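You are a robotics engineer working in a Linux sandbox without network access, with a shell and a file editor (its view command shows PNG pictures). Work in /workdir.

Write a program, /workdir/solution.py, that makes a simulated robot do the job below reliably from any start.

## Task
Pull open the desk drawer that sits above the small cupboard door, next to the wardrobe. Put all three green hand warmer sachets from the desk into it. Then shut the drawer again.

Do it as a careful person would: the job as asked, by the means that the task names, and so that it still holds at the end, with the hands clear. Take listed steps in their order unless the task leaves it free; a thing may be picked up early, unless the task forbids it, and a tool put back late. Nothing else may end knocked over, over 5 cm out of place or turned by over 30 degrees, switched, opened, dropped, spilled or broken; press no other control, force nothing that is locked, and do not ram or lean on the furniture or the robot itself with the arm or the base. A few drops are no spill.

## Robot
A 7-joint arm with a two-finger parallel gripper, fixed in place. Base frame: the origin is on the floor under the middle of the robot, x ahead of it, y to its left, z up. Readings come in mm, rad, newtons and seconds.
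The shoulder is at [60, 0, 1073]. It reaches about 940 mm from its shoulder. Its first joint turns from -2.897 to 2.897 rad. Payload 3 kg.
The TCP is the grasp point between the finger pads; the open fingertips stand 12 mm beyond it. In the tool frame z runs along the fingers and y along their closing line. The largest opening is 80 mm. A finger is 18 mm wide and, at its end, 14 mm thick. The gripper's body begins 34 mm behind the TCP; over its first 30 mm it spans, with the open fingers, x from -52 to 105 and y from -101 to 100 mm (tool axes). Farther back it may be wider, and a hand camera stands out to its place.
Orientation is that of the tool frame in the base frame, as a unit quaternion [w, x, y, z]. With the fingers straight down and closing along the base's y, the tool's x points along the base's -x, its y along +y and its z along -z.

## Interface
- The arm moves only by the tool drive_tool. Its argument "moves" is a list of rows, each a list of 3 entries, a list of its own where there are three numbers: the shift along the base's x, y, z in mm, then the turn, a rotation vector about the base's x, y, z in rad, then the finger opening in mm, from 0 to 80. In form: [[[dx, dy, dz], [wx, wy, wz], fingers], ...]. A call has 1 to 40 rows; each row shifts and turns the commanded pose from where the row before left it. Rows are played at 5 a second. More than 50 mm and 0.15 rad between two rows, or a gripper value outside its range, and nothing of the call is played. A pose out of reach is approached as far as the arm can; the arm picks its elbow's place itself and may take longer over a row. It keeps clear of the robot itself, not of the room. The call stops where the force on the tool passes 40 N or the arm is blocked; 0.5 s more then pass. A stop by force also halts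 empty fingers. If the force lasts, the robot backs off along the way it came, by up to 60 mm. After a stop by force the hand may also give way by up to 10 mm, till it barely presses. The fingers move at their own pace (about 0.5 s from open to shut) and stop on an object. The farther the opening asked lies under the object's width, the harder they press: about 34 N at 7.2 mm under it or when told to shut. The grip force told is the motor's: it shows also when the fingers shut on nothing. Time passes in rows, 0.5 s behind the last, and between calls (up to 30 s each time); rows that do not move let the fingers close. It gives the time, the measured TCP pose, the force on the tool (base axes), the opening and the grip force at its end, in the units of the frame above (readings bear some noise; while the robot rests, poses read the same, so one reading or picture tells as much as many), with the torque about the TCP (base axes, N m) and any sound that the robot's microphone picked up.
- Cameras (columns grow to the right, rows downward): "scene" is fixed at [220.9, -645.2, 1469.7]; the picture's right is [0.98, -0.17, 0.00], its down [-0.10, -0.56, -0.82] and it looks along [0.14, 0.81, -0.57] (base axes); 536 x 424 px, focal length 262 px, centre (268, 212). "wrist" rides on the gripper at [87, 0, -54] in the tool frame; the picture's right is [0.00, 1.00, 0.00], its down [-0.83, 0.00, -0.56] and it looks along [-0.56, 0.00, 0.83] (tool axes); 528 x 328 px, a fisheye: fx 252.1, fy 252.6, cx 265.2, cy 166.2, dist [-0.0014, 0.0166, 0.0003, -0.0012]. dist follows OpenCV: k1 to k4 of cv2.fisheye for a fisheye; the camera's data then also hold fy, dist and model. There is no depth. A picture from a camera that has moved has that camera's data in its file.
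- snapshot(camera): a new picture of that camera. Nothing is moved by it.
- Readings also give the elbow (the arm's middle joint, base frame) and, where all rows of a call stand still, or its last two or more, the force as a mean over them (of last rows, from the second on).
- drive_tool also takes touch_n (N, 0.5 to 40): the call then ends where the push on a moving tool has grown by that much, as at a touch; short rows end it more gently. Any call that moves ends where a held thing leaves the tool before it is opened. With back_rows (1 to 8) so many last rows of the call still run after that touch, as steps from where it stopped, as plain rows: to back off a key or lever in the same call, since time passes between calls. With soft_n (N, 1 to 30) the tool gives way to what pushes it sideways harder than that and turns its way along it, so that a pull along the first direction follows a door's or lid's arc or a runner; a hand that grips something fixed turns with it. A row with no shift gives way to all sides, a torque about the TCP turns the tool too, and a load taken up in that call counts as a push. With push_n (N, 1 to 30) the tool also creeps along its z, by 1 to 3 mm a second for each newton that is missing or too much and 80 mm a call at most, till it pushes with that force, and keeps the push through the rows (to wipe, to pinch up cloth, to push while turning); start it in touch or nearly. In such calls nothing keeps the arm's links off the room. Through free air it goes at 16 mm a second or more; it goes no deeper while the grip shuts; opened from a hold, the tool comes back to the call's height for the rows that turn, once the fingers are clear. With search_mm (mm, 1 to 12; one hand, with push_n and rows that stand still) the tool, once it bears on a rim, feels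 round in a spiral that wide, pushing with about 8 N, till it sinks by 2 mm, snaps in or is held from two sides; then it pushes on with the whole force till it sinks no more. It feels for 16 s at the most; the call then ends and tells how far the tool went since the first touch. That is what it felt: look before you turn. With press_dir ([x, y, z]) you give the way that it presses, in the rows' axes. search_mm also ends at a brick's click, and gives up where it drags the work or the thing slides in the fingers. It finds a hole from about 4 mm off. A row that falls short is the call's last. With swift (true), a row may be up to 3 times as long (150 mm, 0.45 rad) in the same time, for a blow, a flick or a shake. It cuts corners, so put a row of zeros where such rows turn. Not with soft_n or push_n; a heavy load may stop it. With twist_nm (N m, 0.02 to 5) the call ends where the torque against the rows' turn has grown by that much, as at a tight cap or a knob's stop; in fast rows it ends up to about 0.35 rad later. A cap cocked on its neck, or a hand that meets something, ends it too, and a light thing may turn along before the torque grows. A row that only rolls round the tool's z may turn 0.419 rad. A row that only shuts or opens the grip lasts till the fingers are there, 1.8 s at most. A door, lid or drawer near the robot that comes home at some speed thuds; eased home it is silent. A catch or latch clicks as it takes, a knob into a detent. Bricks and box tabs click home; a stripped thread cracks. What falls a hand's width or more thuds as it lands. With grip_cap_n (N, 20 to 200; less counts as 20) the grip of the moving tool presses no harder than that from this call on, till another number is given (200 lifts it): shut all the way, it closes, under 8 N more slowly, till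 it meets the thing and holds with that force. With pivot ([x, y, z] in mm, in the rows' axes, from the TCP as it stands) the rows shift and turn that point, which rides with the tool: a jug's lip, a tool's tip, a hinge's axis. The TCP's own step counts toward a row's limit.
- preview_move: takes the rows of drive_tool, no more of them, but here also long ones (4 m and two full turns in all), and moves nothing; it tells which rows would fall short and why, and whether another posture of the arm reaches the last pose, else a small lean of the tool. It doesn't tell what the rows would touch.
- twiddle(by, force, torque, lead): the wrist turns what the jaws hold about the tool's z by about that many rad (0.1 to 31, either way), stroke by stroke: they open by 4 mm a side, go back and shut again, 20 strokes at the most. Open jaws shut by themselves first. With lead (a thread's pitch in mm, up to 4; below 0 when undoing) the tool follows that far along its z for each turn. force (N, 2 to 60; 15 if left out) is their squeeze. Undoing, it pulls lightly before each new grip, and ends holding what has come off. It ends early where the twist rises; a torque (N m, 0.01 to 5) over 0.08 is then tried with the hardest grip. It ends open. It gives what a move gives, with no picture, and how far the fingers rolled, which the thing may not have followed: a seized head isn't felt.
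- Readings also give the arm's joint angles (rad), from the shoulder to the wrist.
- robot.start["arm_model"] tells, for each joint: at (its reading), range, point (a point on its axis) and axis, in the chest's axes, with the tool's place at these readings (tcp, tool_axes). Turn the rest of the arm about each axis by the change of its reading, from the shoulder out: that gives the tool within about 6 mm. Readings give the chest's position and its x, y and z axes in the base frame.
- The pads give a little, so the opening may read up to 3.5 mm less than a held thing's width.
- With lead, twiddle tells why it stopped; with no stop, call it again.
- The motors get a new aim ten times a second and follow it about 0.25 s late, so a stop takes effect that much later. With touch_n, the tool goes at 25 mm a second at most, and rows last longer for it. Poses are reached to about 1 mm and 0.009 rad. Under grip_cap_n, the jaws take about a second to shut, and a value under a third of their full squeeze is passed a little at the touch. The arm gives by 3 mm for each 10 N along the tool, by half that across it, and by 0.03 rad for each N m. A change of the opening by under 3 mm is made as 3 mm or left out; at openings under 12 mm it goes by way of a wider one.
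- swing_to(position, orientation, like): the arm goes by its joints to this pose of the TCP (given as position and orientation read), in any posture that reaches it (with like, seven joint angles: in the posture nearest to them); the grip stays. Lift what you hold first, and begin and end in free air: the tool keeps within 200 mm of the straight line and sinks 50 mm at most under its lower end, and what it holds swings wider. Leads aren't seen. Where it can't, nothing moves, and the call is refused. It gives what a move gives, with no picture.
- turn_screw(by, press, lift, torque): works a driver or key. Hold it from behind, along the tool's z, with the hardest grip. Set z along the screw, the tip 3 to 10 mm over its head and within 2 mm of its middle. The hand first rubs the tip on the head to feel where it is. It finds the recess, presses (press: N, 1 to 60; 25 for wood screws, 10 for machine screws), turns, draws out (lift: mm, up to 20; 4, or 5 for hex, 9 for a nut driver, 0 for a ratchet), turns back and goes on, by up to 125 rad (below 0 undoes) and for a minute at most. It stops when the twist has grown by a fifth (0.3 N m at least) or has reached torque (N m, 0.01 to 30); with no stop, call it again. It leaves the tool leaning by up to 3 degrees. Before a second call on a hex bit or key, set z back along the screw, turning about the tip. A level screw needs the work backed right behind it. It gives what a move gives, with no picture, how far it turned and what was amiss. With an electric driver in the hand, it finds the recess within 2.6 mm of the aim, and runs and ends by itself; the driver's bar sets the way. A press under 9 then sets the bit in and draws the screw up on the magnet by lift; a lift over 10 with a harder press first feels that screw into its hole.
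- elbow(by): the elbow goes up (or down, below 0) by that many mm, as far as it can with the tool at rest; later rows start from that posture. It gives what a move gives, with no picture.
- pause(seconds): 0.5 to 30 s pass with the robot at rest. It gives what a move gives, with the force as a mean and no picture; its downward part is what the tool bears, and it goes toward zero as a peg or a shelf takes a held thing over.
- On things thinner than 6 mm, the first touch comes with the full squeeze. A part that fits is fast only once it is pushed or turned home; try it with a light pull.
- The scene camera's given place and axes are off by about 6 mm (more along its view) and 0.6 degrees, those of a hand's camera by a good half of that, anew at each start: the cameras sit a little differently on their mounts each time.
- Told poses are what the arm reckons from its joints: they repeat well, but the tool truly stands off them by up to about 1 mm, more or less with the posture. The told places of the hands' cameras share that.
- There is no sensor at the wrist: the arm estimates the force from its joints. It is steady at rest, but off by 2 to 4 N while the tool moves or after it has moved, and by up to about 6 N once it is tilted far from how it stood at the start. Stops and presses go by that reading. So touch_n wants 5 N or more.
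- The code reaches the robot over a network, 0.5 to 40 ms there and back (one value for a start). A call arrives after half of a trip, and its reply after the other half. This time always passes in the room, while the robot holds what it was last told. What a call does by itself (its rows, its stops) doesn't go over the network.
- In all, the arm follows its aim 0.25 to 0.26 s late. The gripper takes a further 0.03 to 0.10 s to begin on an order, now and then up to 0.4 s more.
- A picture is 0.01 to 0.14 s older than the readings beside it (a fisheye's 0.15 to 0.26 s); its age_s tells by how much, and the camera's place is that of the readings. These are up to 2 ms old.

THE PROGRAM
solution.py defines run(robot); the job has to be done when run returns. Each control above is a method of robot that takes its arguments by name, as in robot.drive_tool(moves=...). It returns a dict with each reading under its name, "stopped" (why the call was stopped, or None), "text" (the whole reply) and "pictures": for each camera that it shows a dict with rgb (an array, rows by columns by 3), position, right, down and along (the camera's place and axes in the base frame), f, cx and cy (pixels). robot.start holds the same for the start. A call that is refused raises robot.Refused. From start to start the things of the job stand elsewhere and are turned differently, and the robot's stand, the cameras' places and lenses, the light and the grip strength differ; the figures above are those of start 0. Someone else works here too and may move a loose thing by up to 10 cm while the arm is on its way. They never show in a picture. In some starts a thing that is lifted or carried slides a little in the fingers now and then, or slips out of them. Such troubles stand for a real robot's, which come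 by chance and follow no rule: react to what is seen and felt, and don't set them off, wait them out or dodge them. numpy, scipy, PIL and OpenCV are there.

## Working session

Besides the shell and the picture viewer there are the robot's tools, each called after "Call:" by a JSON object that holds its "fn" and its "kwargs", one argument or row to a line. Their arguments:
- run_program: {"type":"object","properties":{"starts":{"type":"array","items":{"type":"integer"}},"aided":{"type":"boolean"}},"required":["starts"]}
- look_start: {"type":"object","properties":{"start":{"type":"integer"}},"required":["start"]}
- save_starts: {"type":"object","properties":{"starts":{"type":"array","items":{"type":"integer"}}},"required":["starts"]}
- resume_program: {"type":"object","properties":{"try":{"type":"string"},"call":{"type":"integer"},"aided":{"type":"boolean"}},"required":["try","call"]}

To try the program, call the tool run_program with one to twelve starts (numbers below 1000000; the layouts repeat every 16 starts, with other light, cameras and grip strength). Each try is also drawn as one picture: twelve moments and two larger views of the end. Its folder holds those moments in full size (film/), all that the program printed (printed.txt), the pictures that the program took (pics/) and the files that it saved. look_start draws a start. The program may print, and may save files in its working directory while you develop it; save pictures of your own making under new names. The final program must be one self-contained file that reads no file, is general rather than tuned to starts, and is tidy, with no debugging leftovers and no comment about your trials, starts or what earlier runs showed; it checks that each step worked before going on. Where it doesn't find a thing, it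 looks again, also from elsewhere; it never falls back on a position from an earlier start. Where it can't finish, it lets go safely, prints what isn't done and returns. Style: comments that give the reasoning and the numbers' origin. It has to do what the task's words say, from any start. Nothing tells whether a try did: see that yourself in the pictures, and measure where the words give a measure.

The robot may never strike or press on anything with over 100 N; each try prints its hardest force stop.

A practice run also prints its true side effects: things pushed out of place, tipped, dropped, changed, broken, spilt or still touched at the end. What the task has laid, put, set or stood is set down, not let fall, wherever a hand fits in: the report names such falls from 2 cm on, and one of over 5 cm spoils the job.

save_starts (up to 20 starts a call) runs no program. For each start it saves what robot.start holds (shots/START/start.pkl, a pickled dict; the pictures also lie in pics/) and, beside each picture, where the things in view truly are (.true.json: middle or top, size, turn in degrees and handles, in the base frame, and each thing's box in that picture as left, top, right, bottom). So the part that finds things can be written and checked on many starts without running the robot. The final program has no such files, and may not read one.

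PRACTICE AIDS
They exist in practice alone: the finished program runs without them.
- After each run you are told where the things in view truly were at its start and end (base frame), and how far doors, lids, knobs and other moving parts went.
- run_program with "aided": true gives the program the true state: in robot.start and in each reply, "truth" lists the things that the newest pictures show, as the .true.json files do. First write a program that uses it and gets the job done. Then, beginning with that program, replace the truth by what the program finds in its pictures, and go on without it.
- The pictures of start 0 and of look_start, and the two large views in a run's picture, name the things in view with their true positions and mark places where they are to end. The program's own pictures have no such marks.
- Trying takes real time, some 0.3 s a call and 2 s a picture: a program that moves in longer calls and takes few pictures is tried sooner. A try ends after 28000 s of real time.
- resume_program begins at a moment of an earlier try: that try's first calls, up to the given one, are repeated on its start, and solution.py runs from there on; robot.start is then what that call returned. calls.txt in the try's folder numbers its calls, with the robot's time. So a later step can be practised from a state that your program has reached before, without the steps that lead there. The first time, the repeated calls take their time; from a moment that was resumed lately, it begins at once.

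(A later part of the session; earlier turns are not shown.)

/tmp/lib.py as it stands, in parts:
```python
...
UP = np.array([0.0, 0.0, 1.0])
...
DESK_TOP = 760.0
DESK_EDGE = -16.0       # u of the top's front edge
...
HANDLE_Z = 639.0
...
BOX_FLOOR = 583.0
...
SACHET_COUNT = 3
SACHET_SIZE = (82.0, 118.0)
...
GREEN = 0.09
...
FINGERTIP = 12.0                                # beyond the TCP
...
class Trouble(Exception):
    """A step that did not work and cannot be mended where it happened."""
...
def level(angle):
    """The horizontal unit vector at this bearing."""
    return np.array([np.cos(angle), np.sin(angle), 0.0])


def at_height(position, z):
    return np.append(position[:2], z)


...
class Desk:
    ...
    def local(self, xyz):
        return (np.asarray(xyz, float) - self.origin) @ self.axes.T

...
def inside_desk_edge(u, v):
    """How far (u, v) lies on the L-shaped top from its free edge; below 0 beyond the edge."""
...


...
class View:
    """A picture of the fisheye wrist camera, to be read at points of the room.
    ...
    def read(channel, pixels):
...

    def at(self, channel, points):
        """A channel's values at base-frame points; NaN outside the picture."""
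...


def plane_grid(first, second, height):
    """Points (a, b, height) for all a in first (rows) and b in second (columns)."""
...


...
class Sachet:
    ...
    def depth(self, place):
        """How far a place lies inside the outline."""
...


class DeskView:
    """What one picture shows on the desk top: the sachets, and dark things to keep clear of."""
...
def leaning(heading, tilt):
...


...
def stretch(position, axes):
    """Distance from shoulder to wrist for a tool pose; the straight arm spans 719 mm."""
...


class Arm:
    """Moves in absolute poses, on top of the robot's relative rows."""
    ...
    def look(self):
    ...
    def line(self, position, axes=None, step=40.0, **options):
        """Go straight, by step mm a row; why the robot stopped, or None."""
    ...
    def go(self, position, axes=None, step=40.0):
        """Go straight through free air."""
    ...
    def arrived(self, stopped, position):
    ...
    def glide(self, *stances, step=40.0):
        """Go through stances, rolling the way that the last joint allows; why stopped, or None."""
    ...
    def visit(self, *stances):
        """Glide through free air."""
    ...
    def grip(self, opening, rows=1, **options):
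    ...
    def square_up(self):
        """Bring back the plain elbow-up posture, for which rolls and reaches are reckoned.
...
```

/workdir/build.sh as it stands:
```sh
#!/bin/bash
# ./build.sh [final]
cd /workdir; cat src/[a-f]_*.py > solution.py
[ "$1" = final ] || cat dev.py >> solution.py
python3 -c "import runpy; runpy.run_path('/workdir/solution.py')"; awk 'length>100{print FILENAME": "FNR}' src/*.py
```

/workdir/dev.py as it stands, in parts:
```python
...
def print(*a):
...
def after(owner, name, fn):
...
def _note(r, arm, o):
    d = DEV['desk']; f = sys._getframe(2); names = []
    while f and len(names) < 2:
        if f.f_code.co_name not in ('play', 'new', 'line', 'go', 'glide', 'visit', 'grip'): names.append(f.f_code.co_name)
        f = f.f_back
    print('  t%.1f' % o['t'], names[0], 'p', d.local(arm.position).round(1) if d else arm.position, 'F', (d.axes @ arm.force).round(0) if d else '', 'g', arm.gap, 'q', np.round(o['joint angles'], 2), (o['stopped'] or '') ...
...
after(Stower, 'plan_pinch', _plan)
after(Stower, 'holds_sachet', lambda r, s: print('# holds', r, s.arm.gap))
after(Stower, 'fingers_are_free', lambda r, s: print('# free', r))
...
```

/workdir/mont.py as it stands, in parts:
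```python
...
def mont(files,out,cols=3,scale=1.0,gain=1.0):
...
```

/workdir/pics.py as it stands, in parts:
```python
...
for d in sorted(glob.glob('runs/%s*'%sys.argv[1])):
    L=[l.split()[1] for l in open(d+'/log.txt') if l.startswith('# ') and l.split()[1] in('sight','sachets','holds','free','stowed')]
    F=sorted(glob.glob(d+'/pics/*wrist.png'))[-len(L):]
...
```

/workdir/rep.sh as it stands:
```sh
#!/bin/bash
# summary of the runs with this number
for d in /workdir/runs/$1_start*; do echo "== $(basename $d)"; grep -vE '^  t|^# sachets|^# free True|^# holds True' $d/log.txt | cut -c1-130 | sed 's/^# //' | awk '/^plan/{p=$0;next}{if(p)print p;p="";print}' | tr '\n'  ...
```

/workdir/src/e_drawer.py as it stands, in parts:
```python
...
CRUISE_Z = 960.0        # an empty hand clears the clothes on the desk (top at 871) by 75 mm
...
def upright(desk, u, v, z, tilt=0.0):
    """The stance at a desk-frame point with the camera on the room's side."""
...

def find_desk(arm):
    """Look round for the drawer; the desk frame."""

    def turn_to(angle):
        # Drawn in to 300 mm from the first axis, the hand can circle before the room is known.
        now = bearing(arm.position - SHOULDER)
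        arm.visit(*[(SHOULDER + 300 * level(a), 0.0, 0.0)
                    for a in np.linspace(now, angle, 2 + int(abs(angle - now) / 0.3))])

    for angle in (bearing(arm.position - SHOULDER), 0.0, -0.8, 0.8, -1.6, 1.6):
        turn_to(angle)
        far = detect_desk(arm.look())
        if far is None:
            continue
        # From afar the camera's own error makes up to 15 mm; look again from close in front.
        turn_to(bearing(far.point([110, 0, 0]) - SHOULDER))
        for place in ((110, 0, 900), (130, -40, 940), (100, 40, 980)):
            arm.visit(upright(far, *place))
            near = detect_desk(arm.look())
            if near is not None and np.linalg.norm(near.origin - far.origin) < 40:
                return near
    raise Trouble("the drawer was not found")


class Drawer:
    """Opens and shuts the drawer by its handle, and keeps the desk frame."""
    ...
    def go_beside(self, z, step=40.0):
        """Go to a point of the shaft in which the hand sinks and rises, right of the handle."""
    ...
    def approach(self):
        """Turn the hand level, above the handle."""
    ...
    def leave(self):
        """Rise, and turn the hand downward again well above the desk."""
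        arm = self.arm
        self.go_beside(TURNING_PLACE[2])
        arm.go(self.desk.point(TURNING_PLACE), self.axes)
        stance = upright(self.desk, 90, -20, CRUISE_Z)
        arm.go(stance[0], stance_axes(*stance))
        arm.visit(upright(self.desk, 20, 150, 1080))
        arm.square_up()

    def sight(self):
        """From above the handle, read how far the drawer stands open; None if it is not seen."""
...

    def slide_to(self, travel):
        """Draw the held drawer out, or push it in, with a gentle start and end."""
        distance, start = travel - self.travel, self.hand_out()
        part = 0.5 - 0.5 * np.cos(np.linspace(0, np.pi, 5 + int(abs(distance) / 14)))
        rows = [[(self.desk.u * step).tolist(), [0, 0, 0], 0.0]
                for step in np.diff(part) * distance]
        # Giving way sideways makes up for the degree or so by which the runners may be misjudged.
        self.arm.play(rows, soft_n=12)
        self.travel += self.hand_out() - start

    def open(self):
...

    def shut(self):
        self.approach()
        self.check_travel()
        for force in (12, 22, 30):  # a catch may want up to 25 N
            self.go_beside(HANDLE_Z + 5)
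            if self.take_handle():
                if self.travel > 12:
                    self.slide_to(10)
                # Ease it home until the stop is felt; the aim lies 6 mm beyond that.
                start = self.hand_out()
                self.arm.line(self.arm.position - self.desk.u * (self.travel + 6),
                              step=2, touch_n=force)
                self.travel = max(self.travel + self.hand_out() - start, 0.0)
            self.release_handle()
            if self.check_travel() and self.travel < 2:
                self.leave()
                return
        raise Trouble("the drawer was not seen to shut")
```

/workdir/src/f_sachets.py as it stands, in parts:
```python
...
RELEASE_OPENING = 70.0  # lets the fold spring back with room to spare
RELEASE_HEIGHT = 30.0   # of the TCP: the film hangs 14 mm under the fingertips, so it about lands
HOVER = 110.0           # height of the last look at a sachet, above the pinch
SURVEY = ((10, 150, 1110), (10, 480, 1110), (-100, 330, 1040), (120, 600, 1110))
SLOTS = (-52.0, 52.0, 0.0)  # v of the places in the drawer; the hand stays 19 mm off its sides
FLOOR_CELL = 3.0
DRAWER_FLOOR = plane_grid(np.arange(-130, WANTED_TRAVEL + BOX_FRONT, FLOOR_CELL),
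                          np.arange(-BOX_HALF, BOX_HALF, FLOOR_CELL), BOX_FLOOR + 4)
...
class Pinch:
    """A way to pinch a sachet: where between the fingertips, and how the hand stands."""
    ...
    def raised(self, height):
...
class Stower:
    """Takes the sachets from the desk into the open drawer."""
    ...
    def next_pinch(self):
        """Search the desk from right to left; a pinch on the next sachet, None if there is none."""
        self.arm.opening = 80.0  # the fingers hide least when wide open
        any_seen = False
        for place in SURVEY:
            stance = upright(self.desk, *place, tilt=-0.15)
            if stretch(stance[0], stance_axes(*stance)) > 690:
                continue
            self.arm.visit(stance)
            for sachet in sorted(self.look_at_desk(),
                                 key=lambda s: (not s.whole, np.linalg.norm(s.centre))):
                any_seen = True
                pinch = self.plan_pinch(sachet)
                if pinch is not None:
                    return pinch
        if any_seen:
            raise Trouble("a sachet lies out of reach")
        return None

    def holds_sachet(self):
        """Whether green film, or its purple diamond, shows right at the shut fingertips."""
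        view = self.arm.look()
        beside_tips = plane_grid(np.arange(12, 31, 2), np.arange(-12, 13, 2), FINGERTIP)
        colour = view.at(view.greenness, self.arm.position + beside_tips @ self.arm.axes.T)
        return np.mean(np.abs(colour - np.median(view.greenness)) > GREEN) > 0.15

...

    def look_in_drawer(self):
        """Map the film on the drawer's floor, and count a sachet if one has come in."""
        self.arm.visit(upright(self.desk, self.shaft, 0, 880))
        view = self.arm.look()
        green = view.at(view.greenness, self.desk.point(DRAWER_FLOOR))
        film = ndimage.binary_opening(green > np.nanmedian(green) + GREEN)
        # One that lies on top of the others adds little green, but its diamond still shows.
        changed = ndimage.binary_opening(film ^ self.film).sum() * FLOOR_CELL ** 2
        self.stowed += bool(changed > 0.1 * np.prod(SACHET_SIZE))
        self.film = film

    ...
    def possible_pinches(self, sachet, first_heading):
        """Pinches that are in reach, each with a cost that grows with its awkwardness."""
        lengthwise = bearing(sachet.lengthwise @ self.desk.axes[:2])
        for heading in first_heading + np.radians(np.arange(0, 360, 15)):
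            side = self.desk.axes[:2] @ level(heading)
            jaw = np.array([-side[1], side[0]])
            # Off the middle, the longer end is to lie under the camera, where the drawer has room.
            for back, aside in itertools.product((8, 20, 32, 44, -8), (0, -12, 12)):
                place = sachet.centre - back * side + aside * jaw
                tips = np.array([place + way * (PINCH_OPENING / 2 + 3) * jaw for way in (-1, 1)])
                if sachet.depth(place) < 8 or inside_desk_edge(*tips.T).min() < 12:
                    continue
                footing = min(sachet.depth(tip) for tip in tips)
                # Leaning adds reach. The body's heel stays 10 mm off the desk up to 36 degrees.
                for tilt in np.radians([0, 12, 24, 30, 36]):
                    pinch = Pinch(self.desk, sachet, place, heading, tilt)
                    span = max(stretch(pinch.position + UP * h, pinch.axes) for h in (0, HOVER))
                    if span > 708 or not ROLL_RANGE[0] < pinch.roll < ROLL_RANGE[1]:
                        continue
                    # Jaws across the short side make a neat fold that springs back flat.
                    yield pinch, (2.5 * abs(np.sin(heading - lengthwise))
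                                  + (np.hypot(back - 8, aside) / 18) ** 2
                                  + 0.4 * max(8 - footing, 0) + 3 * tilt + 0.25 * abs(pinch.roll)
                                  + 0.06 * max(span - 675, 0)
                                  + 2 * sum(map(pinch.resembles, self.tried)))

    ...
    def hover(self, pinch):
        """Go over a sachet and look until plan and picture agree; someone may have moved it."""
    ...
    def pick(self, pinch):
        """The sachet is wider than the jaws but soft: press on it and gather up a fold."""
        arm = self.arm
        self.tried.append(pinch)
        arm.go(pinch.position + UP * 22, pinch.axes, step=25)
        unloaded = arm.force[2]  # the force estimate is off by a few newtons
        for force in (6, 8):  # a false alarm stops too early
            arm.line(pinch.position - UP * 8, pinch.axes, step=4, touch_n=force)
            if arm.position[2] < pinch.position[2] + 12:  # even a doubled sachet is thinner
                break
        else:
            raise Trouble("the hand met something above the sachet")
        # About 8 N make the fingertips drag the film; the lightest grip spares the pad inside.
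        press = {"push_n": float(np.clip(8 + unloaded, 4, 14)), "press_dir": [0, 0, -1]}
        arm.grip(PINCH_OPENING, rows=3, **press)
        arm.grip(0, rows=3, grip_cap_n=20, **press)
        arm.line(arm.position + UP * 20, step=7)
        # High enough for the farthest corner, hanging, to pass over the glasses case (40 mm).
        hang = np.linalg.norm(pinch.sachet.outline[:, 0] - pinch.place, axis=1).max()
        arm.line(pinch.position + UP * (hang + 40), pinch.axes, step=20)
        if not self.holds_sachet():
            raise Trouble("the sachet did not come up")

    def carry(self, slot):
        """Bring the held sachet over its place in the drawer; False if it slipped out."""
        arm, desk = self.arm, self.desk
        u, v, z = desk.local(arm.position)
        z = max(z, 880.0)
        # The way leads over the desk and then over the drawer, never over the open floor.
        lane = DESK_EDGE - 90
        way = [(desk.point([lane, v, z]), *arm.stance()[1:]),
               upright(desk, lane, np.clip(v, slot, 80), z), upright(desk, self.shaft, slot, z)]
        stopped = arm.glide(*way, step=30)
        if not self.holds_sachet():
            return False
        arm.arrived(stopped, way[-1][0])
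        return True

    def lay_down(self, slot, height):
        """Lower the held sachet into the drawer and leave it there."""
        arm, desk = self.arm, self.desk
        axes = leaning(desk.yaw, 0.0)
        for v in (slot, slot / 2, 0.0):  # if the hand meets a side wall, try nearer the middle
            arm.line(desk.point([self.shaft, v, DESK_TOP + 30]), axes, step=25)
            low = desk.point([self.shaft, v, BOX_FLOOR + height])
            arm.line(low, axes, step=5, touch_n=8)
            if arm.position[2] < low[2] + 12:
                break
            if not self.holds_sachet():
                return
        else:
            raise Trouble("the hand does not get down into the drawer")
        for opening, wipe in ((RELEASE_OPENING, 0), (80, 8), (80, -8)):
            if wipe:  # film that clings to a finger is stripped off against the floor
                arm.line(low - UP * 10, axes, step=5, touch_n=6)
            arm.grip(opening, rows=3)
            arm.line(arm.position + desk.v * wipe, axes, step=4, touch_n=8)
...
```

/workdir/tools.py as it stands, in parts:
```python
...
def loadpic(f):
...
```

View /tmp/m.png

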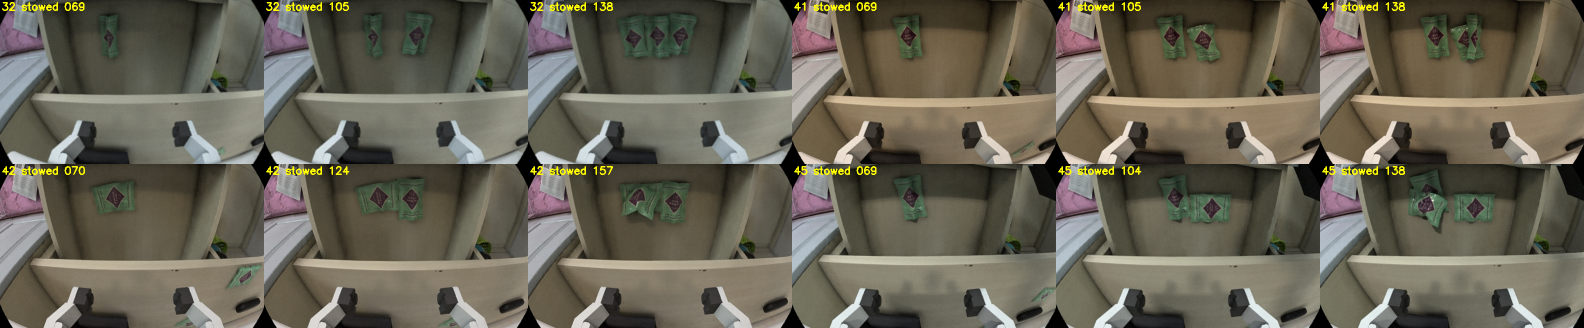

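```bash
cd /workdir && python3 - <<'P'
s=open('src/e_drawer.py').read()
s=s.replace('''def find_desk(arm):''','''def rest(arm, desk):
    """Go high over the desk's edge, clear of everything, and straighten the arm's posture."""
    arm.visit(upright(desk, 20, 150, 1080))
    arm.square_up()


def find_desk(arm):''')
s=s.replace('''        arm.visit(upright(self.desk, 20, 150, 1080))
        arm.square_up()

    def sight''','''        rest(arm, self.desk)

    def sight''')
s=s.replace('''    def shut(self):
        self.approach()''','''    def shut(self):
        rest(self.arm, self.desk)
        self.approach()''')
open('src/e_drawer.py','w').write(s)
s=open('src/f_sachets.py').read()
s=s.replace("(120, 600, 1110))","(60, 650, 1110))")
s=s.replace('''        any_seen = False
''','''        rest(self.arm, self.desk)
        any_seen = False
''')
s=s.replace('''        self.tried.append(pinch)
        arm.go(pinch.position + UP * 22, pinch.axes, step=25)
''','''        self.tried.append(pinch)
        arm.go(pinch.position + UP * 22, pinch.axes, step=25)
        if not any(s.depth(pinch.place) > 3 for s in DeskView(arm.look(), self.desk).sachets):
            raise Trouble("the sachet is no longer under the fingers")
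''')
s=s.replace('''                # Leaning adds reach. The body's heel stays 10 mm off the desk up to 36 degrees.
                for tilt in np.radians([0, 12, 24, 30, 36]):
                    pinch = Pinch(self.desk, sachet, place, heading, tilt)''','''                for degrees, lean_cost in LEANS:
                    pinch = Pinch(self.desk, sachet, place, heading, np.radians(degrees))''')
s=s.replace('''                                  + 0.4 * max(8 - footing, 0) + 3 * tilt + 0.25 * abs(pinch.roll)
                                  + 0.06 * max(span - 675, 0)''','''                                  + 0.4 * max(8 - footing, 0) + lean_cost
                                  + 0.25 * abs(pinch.roll) + 0.06 * max(span - 675, 0)''')
s=s.replace('''SURVEY = (''','''# Leaning adds reach, as (degrees, cost). The body's heel is 15 mm off the desk at 36, 8 mm at 42.
LEANS = ((0, 0.0), (12, 0.6), (24, 1.2), (30, 1.6), (36, 1.9), (42, 5.0))
SURVEY = (''')
open('src/f_sachets.py','w').write(s)
s=open('dev.py').read()
s+='''after(DeskView, '__init__', lambda r, s, v, d: sys._getframe(2).f_code.co_name == 'pick' and print('# close', [round(x.depth(sys._getframe(2).f_locals['pinch'].place)) for x in s.sachets]))
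'''
s=s.replace("print('# close', [round(x.depth(sys._getframe(2).f_locals['pinch'].place)) for x in s.sachets]))","_close(s, sys._getframe(2).f_locals['pinch']))\ndef _close(s, p): print('# close', [round(x.depth(p.place)) for x in s.sachets])")
open('dev.py','w').write(s)
s=open('pics.py').read().replace("'stowed'","'stowed','close'"); open('pics.py','w').write(s)
P
./build.sh
```

```text
(no output)
```

Call:
{"fn": "run_program", "kwargs": {
  "starts": [33,34,35,36,39,43]
}}

```text
start 33: the program ran to its end; ended at 275 s after 181 calls; force stops 0; side effects: none; picture: runs/011_start33/film.png
truly, at the start (base frame, mm): desk drawer middle [746.0, 390.0, 622.0], slid to 0.0 (shut 0.0, open 360.0); hand warmer sachet middle [624.0, 325.0, 763.0], turned -31.0 degrees; hand warmer sachet middle [338.0, 585.0, 763.0], turned 44.0 degrees; hand warmer sachet middle [732.0, 573.0, 763.0], turned 72.0 degrees
truly, at the end (base frame, mm): desk drawer middle [746.0, 390.0, 622.0], slid to -0.0 (shut 0.0, open 360.0)
truly, parts that move: desk drawer slides from 0 (shut) to 360 (open) mm: 0 at the start, 0 to 255.6 on the way, -0 at the end; desk cupboard door turns from 0 (shut) to 88 (open) degrees: 0 at the start, 0 to 0 on the way, 0 at the end

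start 34: the program ran to its end; ended at 235 s after 159 calls; force stops 0; side effects: none; picture: runs/011_start34/film.png
truly, at the start (base frame, mm): desk drawer middle [603.0, -251.0, 622.0], slid to 0.0 (shut 0.0, open 360.0); hand warmer sachet middle [457.0, -149.0, 763.0], turned -16.0 degrees; hand warmer sachet middle [568.0, 81.0, 763.0], turned 124.0 degrees; hand warmer sachet middle [738.0, -13.0, 763.0], turned 142.0 degrees
truly, at the end (base frame, mm): desk drawer middle [603.0, -251.0, 622.0], slid to 0.0 (shut 0.0, open 360.0)
truly, parts that move: desk drawer slides from 0 (shut) to 360 (open) mm: 0 at the start, 0 to 237.6 on the way, 0 at the end; desk cupboard door turns from 0 (shut) to 88 (open) degrees: 0 at the start, 0 to 0 on the way, 0 at the end

start 35: the program ran to its end; ended at 250 s after 158 calls; force stops 0; side effects: none; picture: runs/011_start35/film.png
truly, at the start (base frame, mm): desk drawer middle [803.0, -301.0, 622.0], slid to 0.0 (shut 0.0, open 360.0); hand warmer sachet middle [675.0, -254.0, 763.0], turned 74.0 degrees; hand warmer sachet middle [814.0, 185.0, 763.0], turned -127.0 degrees; hand warmer sachet middle [945.0, 5.0, 763.0], turned -84.0 degrees
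truly, at the end (base frame, mm): desk drawer middle [803.0, -301.0, 622.0], slid to -0.0 (shut 0.0, open 360.0)
truly, parts that move: desk drawer slides from 0 (shut) to 360 (open) mm: 0 at the start, 0 to 257.1 on the way, -0 at the end; desk cupboard door turns from 0 (shut) to 88 (open) degrees: 0 at the start, 0 to 0 on the way, 0 at the end; outer box latch turns from 0 (shut) to 100 (open) degrees: -0 at the start, -0 to -0 on the way, -0 at the end

start 36: the program ran to its end; ended at 248 s after 156 calls; force stops 0; side effects: none; picture: runs/011_start36/film.png
truly, at the start (base frame, mm): desk drawer middle [745.0, 390.0, 622.0], slid to 0.0 (shut 0.0, open 360.0); hand warmer sachet middle [717.0, 488.0, 763.0], turned 11.0 degrees; hand warmer sachet middle [196.0, 752.0, 763.0], turned -111.0 degrees; hand warmer sachet middle [401.0, 695.0, 763.0], turned -8.0 degrees
truly, at the end (base frame, mm): desk drawer middle [745.0, 390.0, 622.0], slid to 0.0 (shut 0.0, open 360.0)
truly, parts that move: desk drawer slides from 0 (shut) to 360 (open) mm: 0 at the start, 0 to 257 on the way, 0 at the end; desk cupboard door turns from 0 (shut) to 88 (open) degrees: 0 at the start, 0 to 0 on the way, 0 at the end; outer box latch turns from 0 (shut) to 100 (open) degrees: -0 at the start, -0 to -0 on the way, -0 at the end

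start 39: the program ran to its end; ended at 265 s after 171 calls; force stops 0; side effects: none; picture: runs/011_start39/film.png
truly, at the start (base frame, mm): desk drawer middle [803.0, -301.0, 622.0], slid to 0.0 (shut 0.0, open 360.0); hand warmer sachet middle [747.0, -30.0, 763.0], turned 15.0 degrees; hand warmer sachet middle [800.0, 156.0, 763.0], turned -122.0 degrees; hand warmer sachet middle [907.0, -133.0, 763.0], turned -172.0 degrees
truly, at the end (base frame, mm): desk drawer middle [803.0, -301.0, 622.0], slid to -0.0 (shut 0.0, open 360.0)
truly, parts that move: desk drawer slides from 0 (shut) to 360 (open) mm: 0 at the start, 0 to 256.9 on the way, -0 at the end; desk cupboard door turns from 0 (shut) to 88 (open) degrees: 0 at the start, 0 to 0 on the way, 0 at the end
Trying again: a sachet clings to the fingers.
Not done: putting all three sachets in (only 2 sachets were seen to arrive; no more are in sight).

start 43: the program ran to its end; ended at 237 s after 156 calls; force stops 0; side effects: none; picture: runs/011_start43/film.png
truly, at the start (base frame, mm): desk drawer middle [753.0, -201.0, 622.0], slid to 0.0 (shut 0.0, open 360.0); hand warmer sachet middle [632.0, -63.0, 763.0], turned -145.0 degrees; hand warmer sachet middle [591.0, 114.0, 763.0], turned 4.0 degrees; hand warmer sachet middle [747.0, 319.0, 763.0], turned -124.0 degrees
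truly, at the end (base frame, mm): desk drawer middle [753.0, -201.0, 622.0], slid to 0.0 (shut 0.0, open 360.0)
truly, parts that move: desk drawer slides from 0 (shut) to 360 (open) mm: 0 at the start, 0 to 256.3 on the way, 0 at the end; desk cupboard door turns from 0 (shut) to 88 (open) degrees: 0 at the start, 0 to 0 on the way, 0 at the end; outer box latch turns from 0 (shut) to 100 (open) degrees: -0 at the start, -0 to -0 on the way, -0 at the end
```

```bash
cd /workdir; ./rep.sh 011; python3 pics.py 011_start39 holds,free,stowed,close all 5 0.6
```

```text
== 011_start33
desk [588.6 239.5 3.9 ] room 439.9|sight -5.7 0.0|felt -2.1|sight 255.3 255.6|plan [-83. 40.] off [-8. -0.] skew -15 roll -0.2 tilt 0 stretch 576 dark 0|close [40]|stowed 1 film 0.6|plan [-335. 127.] off [15. 18.] skew 44 roll -2.8 tilt 36 stretch 692 dark 0|close [35]|stowed 2 film 0.9|plan [-64. 421.] off [0. 8.] skew 0 roll -1.2 tilt 0 stretch 566 dark 0|close [38]|holds False 0.0|stowed 2 film 0.9|plan [-15. 441.] off [-8. 1.] skew 75 roll 0.2 tilt 0 stretch 533 dark 0|close [28]|stowed 3 film 1.0|sight 255.3 255.6|sight 0.1 0.0|
  t167.0 carry p [-91.6 429.6 892.4] F [-2.  1. -1.] g 0.0 q [ 0.9   0.6   0.26  1.71 -0.19  0.86 -1.11] stopped in row 2: the held thing left the tool; the commanded pose is now the measured one 
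== 011_start34
desk [ 383.3 -250.1 3.1] room 262.5|sight -0.2 0.0|felt -4.9|sight 237.5 237.8|plan [-72. 103.] off [ 5. -19.] skew -0 roll 1.4 tilt 0 stretch 352 dark 0|close [44]|stowed 1 film 0.6|plan [-175. 332.] off [-7. 4.] skew -2 roll -0.4 tilt 0 stretch 440 dark 0|close [-157, 43]|stowed 2 film 1.3|plan [-347. 236.] off [13. -6.] skew 30 roll -1.4 tilt 0 stretch 582 dark 0|close [39]|stowed 3 film 1.5|sight 237.5 237.8|sight 0.0 0.1|
  t222.9 shut p [ -3.8   1.5 638.8] F [10.  5.  0.] g 11.0 q [-0.83  1.14 -0.25  2.04  1.6   1.65 -1.48]  ['heard: click']
== 011_start35
desk [ 581.4 -301.0 3.1] room 461.5|sight -5.7 0.0|felt -6.3|sight 256.8 256.9|plan [-85. 50.] off [-8. -2.] skew -0 roll -0.1 tilt 0 stretch 590 dark 0|close [-297, 41]|stowed 1 film 0.6|plan [-358. 307.] off [20. -2.] skew 0 roll -3.2 tilt 36 stretch 692 dark 0|close [40, -151]|stowed 2 film 1.2|plan [-221. 487.] off [ 7. -3.] skew 60 roll -0.1 tilt 0 stretch 685 dark 2|close [34]|stowed 3 film 1.7|sight 256.6 256.9|sight -0.3 0.0|
== 011_start36
desk [590.5 238.4 3.9] room 441.8|sight -6.2 0.0|felt -2.1|sight 256.5 257.0|plan [-259. 87.] off [ 9. 18.] skew 59 roll -2.1 tilt 36 stretch 671 dark 0|close [24]|stowed 1 film 0.6|plan [-186. 461.] off [ 6. -5.] skew 0 roll -0.3 tilt 0 stretch 685 dark 0|close [39, -154]|stowed 2 film 1.2|plan [-78. 642.] off [3. 7.] skew -0 roll -1.3 tilt 0 stretch 680 dark 0|close [40]|stowed 3 film 1.3|sight 257.0 257.0|sight 0.0 0.0|
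== 011_start39
desk [ 590.2 -299.0 3.1] room 470.1|sight -2.0 0.0|felt 1.1|sight 257.1 257.2|plan [-159. 268.] off [-2. -8.] skew -1 roll 1.2 tilt 0 stretch 612 dark 0|close [-119, -166, 41]|stowed 1 film 0.6|plan [-315. 168.] off [7. 3.] skew 60 roll -2.9 tilt 36 stretch 674 dark 0|close [34]|free False|free False|free False|Trying again: a sachet clings to the fingers.|plan [-212. 459.] off [ 8. -2.] skew 45 roll -0.0 tilt 0 stretch 671 dark 0|close [36]|stowed 2 film 1.9|Not done: putting all three sachets in (only 2 sachets were seen to arrive; no more are in sight).|sight 257.3 257.2|sight 0.8 0.0|
  t129.3 lay_down p [ 61.   51.4 738.6] F [-0. -1.  1.] g 0.0 q [-0.5   0.6   0.01  2.23 -0.02  0.31 -0.47] stopped in row 11: the held thing left the tool; the commanded pose is now the measured on 
== 011_start43
desk [ 535.2 -198.4 3.1] room 414.2|sight -3.5 0.0|felt -2.6|sight 256.0 256.2|plan [-96. 136.] off [-5. -6.] skew 1 roll 0.8 tilt 0 stretch 503 dark 0|close [41]|stowed 1 film 0.6|plan [-52. 315.] off [-4. 7.] skew -30 roll -0.8 tilt 0 stretch 468 dark 0|close [36]|stowed 2 film 1.3|plan [-210. 520.] off [8. 1.] skew 30 roll 0.5 tilt 0 stretch 670 dark 3|close [36]|stowed 3 film 1.8|sight 255.8 256.2|sight 0.0 0.0|
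```

View /tmp/m.png

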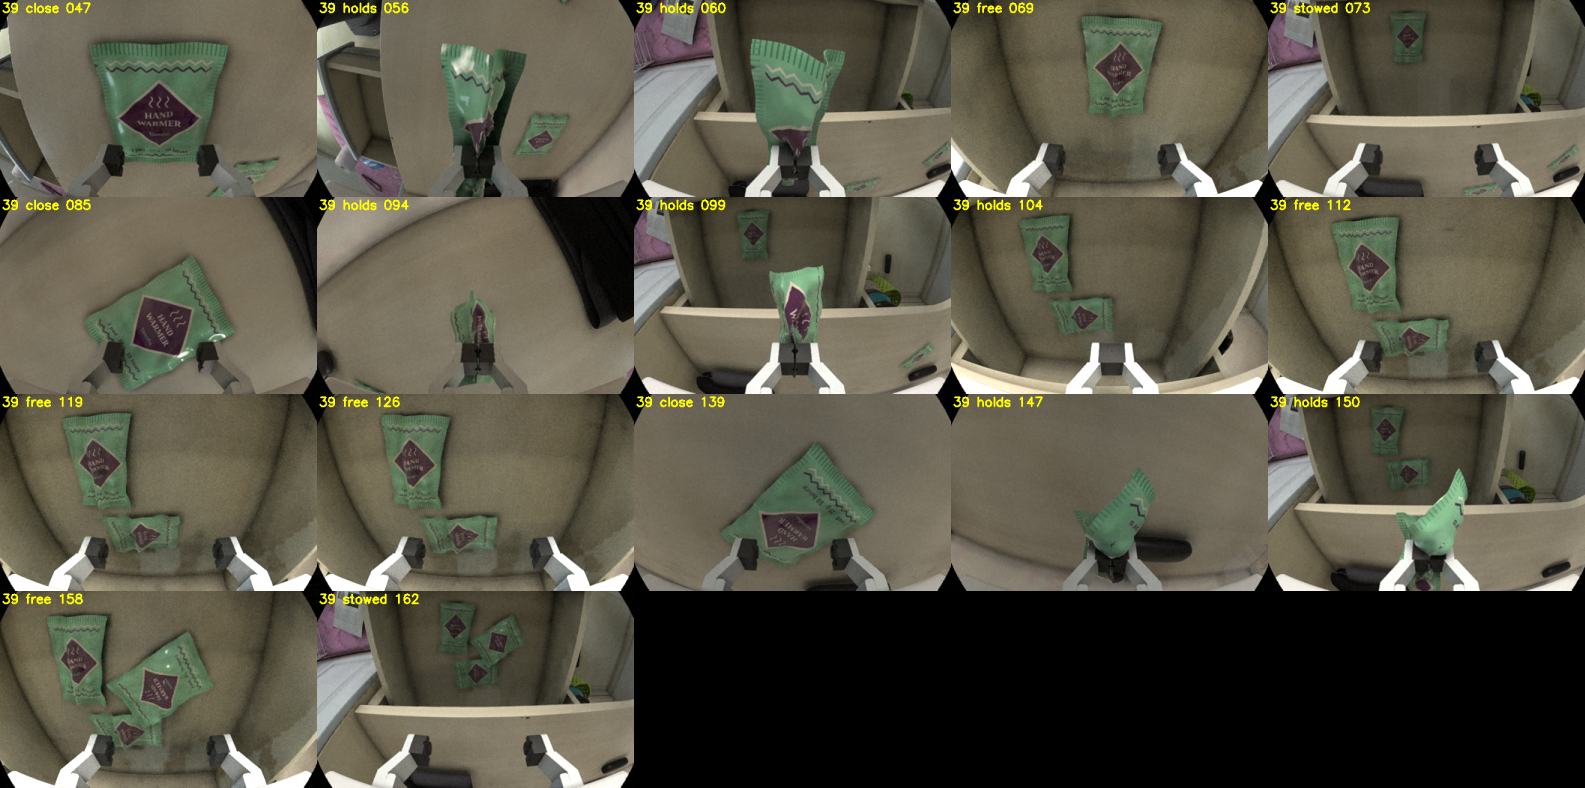

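```bash
cd /workdir && cat src/[a-f]_*.py > /tmp/lib.py && python3 - <<'P'
import runpy,glob; from tools import *; import mont
globals().update(runpy.run_path('/tmp/lib.py'))
for d in sorted(glob.glob('runs/01[01]*')):
    L=[l.split()[1] for l in open(d+'/log.txt') if l.startswith('# ') and l.split()[1] in('sight','sachets','holds','free','stowed','close')]
    F=sorted(glob.glob(d+'/pics/*wrist.png'))[-len(L):]; o=[];h=[]
    for k,f in zip(L,F):
        if k in('free','holds'):
            v=View(loadpic(f)); r,c=int(v.data['cy']),int(v.data['cx'])
            if k=='free': o.append(round(float((v.greenness[r+62:r+130,c-130:c+130]>np.median(v.greenness)+GREEN).mean()),2))
            else: h.append(round(float((abs(v.greenness[r+8:r+68,c-28:c+28]-np.median(v.greenness))>GREEN).mean()),2))
    print(d[-2:],o,h)
P
python3 pics.py 011_start33 holds,stowed,close all 6 0.5; cp /tmp/m.png /tmp/a.png; python3 pics.py 011 stowed last 6 0.5; python3 -c "
import cv2,numpy as np; cv2.imwrite('/tmp/m.png',np.vstack([cv2.imread('/tmp/a.png'),cv2.imread('/tmp/m.png')]))"
```

```text
32 [0.0, 0.0, 0.0] [0.85, 0.9, 0.74, 0.78, 0.67, 0.73]
41 [0.0, 0.0, 0.0] [0.73, 0.83, 0.75, 0.61, 0.85, 0.81]
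42 [0.0, 0.0, 0.0] [0.61, 0.78, 0.0, 0.68, 0.68, 0.84, 0.87]
45 [0.0, 0.0, 0.02] [0.79, 0.73, 0.82, 0.83, 0.8, 0.97]
33 [0.0, 0.0, 0.0] [0.83, 0.79, 0.69, 0.68, 0.56, 0.0, 0.44, 0.41]
34 [0.0, 0.0, 0.0] [0.75, 0.79, 0.78, 0.77, 0.92, 0.8]
35 [0.0, 0.0, 0.0] [0.69, 0.55, 0.7, 0.69, 1.0, 1.0]
36 [0.0, 0.0, 0.0] [0.82, 0.66, 0.88, 0.74, 0.7, 0.52]
39 [0.0, 0.1, 0.09, 0.1, 0.07] [0.77, 0.88, 0.78, 0.71, 0.37, 0.84, 0.69]
43 [0.0, 0.0, 0.0] [0.79, 0.79, 0.87, 0.83, 0.79, 0.76]
```

View /tmp/m.png

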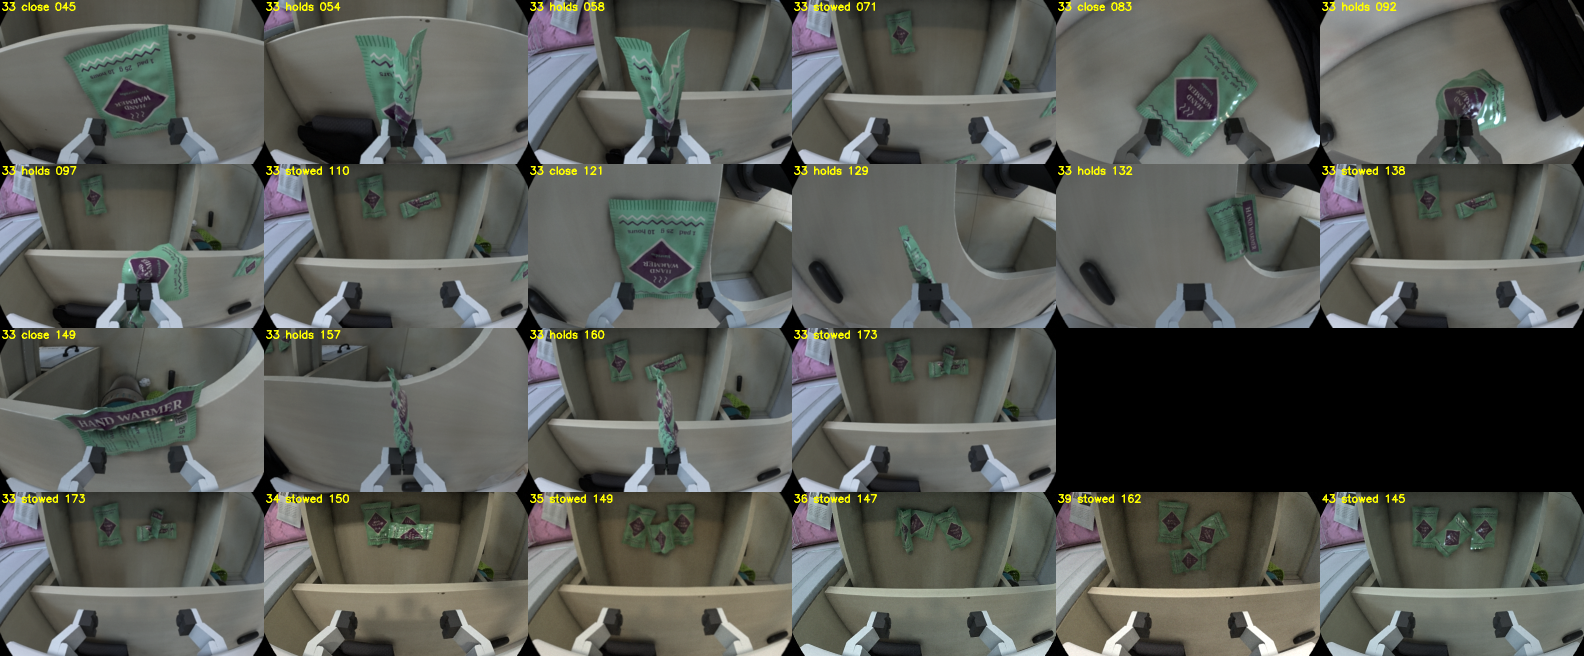

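```bash
cd /workdir && grep -B7 'left the tool' runs/011_start33/log.txt runs/011_start39/log.txt -h | cut -c1-75; grep -h '# holds True' runs/01*/log.txt | awk '{print $4}' | sort -n | uniq -c | tr '\n' ';'; sed -n '/def pick/,/^def clear_hand/p' src/f_sachets.py | head -5
```

```text
# close [38]
  t157.0 pick p [-64.9 429.  774.3] F [-1.  1.  1.] g 53.8 q [ 0.95  0.75  
  t158.1 pick p [-65.1 428.6 773.9] F [0. 2. 7.] g 53.5 q [ 0.95  0.76  0.2
  t162.2 pick p [-65.8 430.5 774.6] F [-0.  2. 10.] g 1.9 q [ 0.95  0.75  0
  t163.3 pick p [-64.1 428.4 788.2] F [-0. -1. -2.] g 1.5 q [ 0.94  0.72  0
  t165.1 pick p [-63.9 429.5 892.6] F [-0.  1. -3.] g 0.0 q [ 0.9   0.53  0
# holds True 0.0
  t167.0 carry p [-91.6 429.6 892.4] F [-2.  1. -1.] g 0.0 q [ 0.9   0.6   
--
  t112.0 pick p [-300.8  173.8  794.4] F [-1.  1. -1.] g 1.6 q [-0.36  1.18
  t114.0 pick p [-301.   172.8  892.6] F [ 1. -0. -3.] g 1.6 q [-0.41  0.98
# holds True 1.6
  t123.6 carry p [ 33.7  57.4 892.5] F [-0.  1. -2.] g 1.6 q [-0.49  0.27  
  t124.3 carry p [ 61.2  53.1 893.2] F [-0.  2.  0.] g 1.6 q [-0.51  0.22  
# holds True 1.6
  t126.8 lay_down p [ 61.3  51.7 789.8] F [ 1.  3. -1.] g 1.6 q [-0.5   0.4
  t129.3 lay_down p [ 61.   51.4 738.6] F [-0. -1.  1.] g 0.0 q [-0.5   0.6
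      2 0.0;      1 0.8;      1 1.1;      1 1.2;      2 1.4;      2 1.5;      7 1.6;     19 1.7;     13 1.8;      4 1.9;     10 2.0;    def pick(self, pinch):
        """The sachet is wider than the jaws but soft: press on it and gather up a fold."""
        arm = self.arm
        self.tried.append(pinch)
        arm.go(pinch.position + UP * 22, pinch.axes, step=25)
```

```bash
cd /workdir && python3 - <<'P'
import cv2,mont,numpy as np
f=['runs/011_start33/pics/%03d_wrist.png'%n for n in (54,129,157,160)]+['runs/011_start39/pics/%03d_wrist.png'%n for n in (94,99)]
mont.mont([cv2.imread(x)[60:328,185:345] for x in f],'/tmp/m.png',6,1.6,1.3)
P
grep holds runs/011_start33/log.txt | tr '\n' ' '
```

```text
# holds True 1.9 # holds True 1.9 # holds True 1.7 # holds True 1.9 # holds True 0.0 # holds False 0.0 # holds True 1.7 # holds True 1.7 
```

View /tmp/m.png

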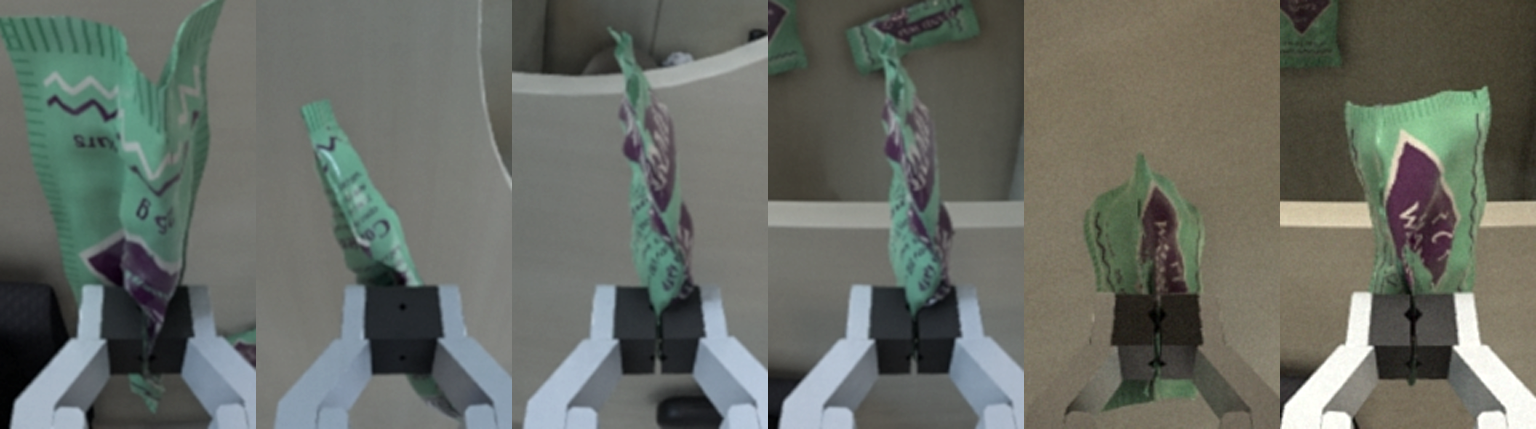

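```bash
cd /workdir && python3 - <<'P'
s=open('src/f_sachets.py').read()
a=s.index("    def holds_sachet(self):"); b=s.index("    def look_in_drawer(self):")
s=s[:a]+'''    def film_at_fingertips(self):
        """Whether green film, or its purple diamond, shows right at the shut fingertips."""
        view = self.arm.look()
        beside_tips = plane_grid(np.arange(12, 31, 2), np.arange(-12, 13, 2), FINGERTIP)
        colour = view.at(view.greenness, self.arm.position + beside_tips @ self.arm.axes.T)
        return np.mean(np.abs(colour - np.median(view.greenness)) > GREEN) > 0.15

    def fingers_are_free(self):
        """Whether no sachet hangs on the open fingers, judged in the picture's box around them.

        One on the floor beyond them is over twice as far away and fills a tenth of the box.
        """
        view = self.arm.look()
        row, column = int(view.data["cy"]), int(view.data["cx"])
        box = view.greenness[row + 62:row + 130, column - 130:column + 130]
        return np.mean(box > np.median(view.greenness) + GREEN) < 0.18

'''+s[b:]
a=s.index("        arm.line(arm.position + UP * 20, step=7)")
s=s[:a]+'''        arm.line(arm.position + UP * 20, step=7)
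        self.check_hold()

    def check_hold(self):
        if self.arm.gap < EMPTY_GAP:
            raise Trouble("the sachet is not between the fingers")

    def carry_through(self, *stances):
        stopped = self.arm.glide(*stances, step=30)
        self.check_hold()
        self.arm.arrived(stopped, stances[-1][0])

    def lane(self, v, z):
        """The point at v that lies farthest in from the desk's edge and is in easy reach."""
        for depth in (170, 140, 110, 80):
            point = self.desk.point([DESK_EDGE - depth, v, z])
            if stretch(point, leaning(0.0, 0.0)) < 690:
                break
        return point

    def carry(self, pinch, slot):
        """Bring the held sachet over its place in the drawer.

        A sachet that falls can tumble by its own length, and the floor is out of reach. So the
        way runs low and well inside the desk, and crosses the edge only over the drawer.
        """
        desk = self.desk
        z = CARRY_Z + max(np.linalg.norm(pinch.place - pinch.sachet.centre) - 10, 0)
        v = pinch.place[1]
        self.carry_through(pinch.raised(z - pinch.position[2]), (self.lane(v, z), pinch.roll, 0.0))
        if not self.film_at_fingertips():
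            raise Trouble("no sachet is seen in the fingers")
        behind_drawer = desk.local(self.lane(np.clip(v, slot, 80), z))
        self.carry_through(upright(desk, *behind_drawer), upright(desk, self.shaft, slot, z))

    def lay_down(self, slot, height):
        """Lower the held sachet into the drawer and leave it there."""
        arm, desk = self.arm, self.desk
        for v in (slot, slot / 2, 0.0):  # if the hand meets a side wall, try nearer the middle
            self.carry_through(upright(desk, self.shaft, v, DESK_TOP + 30))
            low, axes = desk.point([self.shaft, v, BOX_FLOOR + height]), leaning(desk.yaw, 0.0)
            arm.line(low, axes, step=5, touch_n=8)
            self.check_hold()
            if arm.position[2] < low[2] + 12:
                break
        else:
            raise Trouble("the hand does not get down into the drawer")
        arm.grip(RELEASE_OPENING, rows=3)
        for way in (8, -8, None):
            arm.go(low + UP * 75, axes, step=12)
            if self.fingers_are_free():
                return
            if way:  # strip it off against the floor
                arm.line(low - UP * 10, axes, step=5, touch_n=6)
                arm.grip(80, rows=3)
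                arm.line(arm.position + desk.v * way, axes, step=4, touch_n=8)
        raise Trouble("a sachet clings to the fingers")

    def clear_hand(self):
        """From wherever a step has ended: set down what is still held, open and rise."""
        arm = self.arm
        u, v, z = self.desk.local(arm.position)
        if arm.opening == 0:
            if arm.gap > EMPTY_GAP or self.film_at_fingertips():
                ground = DESK_TOP if inside_desk_edge(u, v) > 0 else BOX_FLOOR
                arm.line(at_height(arm.position, min(z, ground + RELEASE_HEIGHT)),
                         step=5, touch_n=8)
            arm.grip(RELEASE_OPENING, rows=3)
        arm.go(at_height(arm.position, max(z, CRUISE_Z)), step=25)

    def fetch(self, pinch):
        # Take the barest place. On top of other sachets let go 9 mm higher, so as not to press.
        covered = [self.film[np.abs(DRAWER_FLOOR[..., 1] - slot) < SACHET_SIZE[0] / 2].sum()
                   * FLOOR_CELL ** 2 / np.prod(SACHET_SIZE) for slot in SLOTS]
        slot = SLOTS[np.argmin(np.round(covered, 1))]
        pinch = self.hover(pinch)
        self.pick(pinch)
        self.carry(pinch, slot)
        self.lay_down(slot, RELEASE_HEIGHT + (9 if min(covered) > 0.2 else 0))

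    def stow_all(self):
        """Fetch sachets until the desk shows none; a miss or a slip costs one more round."""
        for _ in range(4 * SACHET_COUNT):
            pinch = self.next_pinch()
            if pinch is None:
                break
            try:
                self.fetch(pinch)
            except Trouble as trouble:
                print(f"Looking again: {trouble}.")
            self.clear_hand()
            self.look_in_drawer()  # one that slipped may have landed in it, too
        else:
            raise Trouble("a sachet is still on the desk")
        if self.stowed < SACHET_COUNT:
            raise Trouble(f"only {self.stowed} were seen to arrive, and no more are in sight")


# ---------------------------------------------------------------- the job

def run(robot):
    failures = (Trouble, robot.Refused)

    def attempt(name, step, let_go):
        """Do a step; if it fails, say so and free the hand. Whether it worked."""
        try:
            step()
            return True
        except failures as trouble:
            print(f"Not done: {name} ({trouble}).")
        try:
            let_go()
        except failures as trouble:
            print(f"The hand could not be drawn clear ({trouble}).")
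        return False

    arm = Arm(robot)
    try:
        drawer = Drawer(arm, find_desk(arm))
    except failures as trouble:
        print(f"Not done: the whole job ({trouble}).")
        return
    if attempt("opening the drawer, and so the sachets", drawer.open, drawer.let_go):
        stower = Stower(arm, drawer)
        attempt("putting all three sachets in", stower.stow_all, stower.clear_hand)
    if drawer.travel > 0:
        attempt("shutting the drawer", drawer.shut, drawer.let_go)
'''
s=s.replace('''SURVEY = (''','''CARRY_Z = 855.0         # the film clears the glasses case (top at 800), the hand's body the clothes
EMPTY_GAP = 0.2         # empty jaws shut to 0; a fold of film keeps them 1 to 2 mm apart
SURVEY = (''')
open('src/f_sachets.py','w').write(s)
s=open('src/e_drawer.py').read()
s=s.replace('''    def slide_to(self, travel):''','''    def let_go(self):
        """After a failed step, draw back from the handle; only there does the hand lie level."""
        if self.arm.axes[2, 2] > -0.5:
            self.arm.grip(50)
            self.go_beside(max(self.arm.position[2], HANDLE_Z + 5), step=20)
            self.leave()

    def slide_to(self, travel):''')
open('src/e_drawer.py','w').write(s)
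s=open('dev.py').read().replace("'holds_sachet'","'film_at_fingertips'").replace("'glide', ","'glide', 'carry_through', ")
open('dev.py','w').write(s)
P
./build.sh
```

```text
(no output)
```

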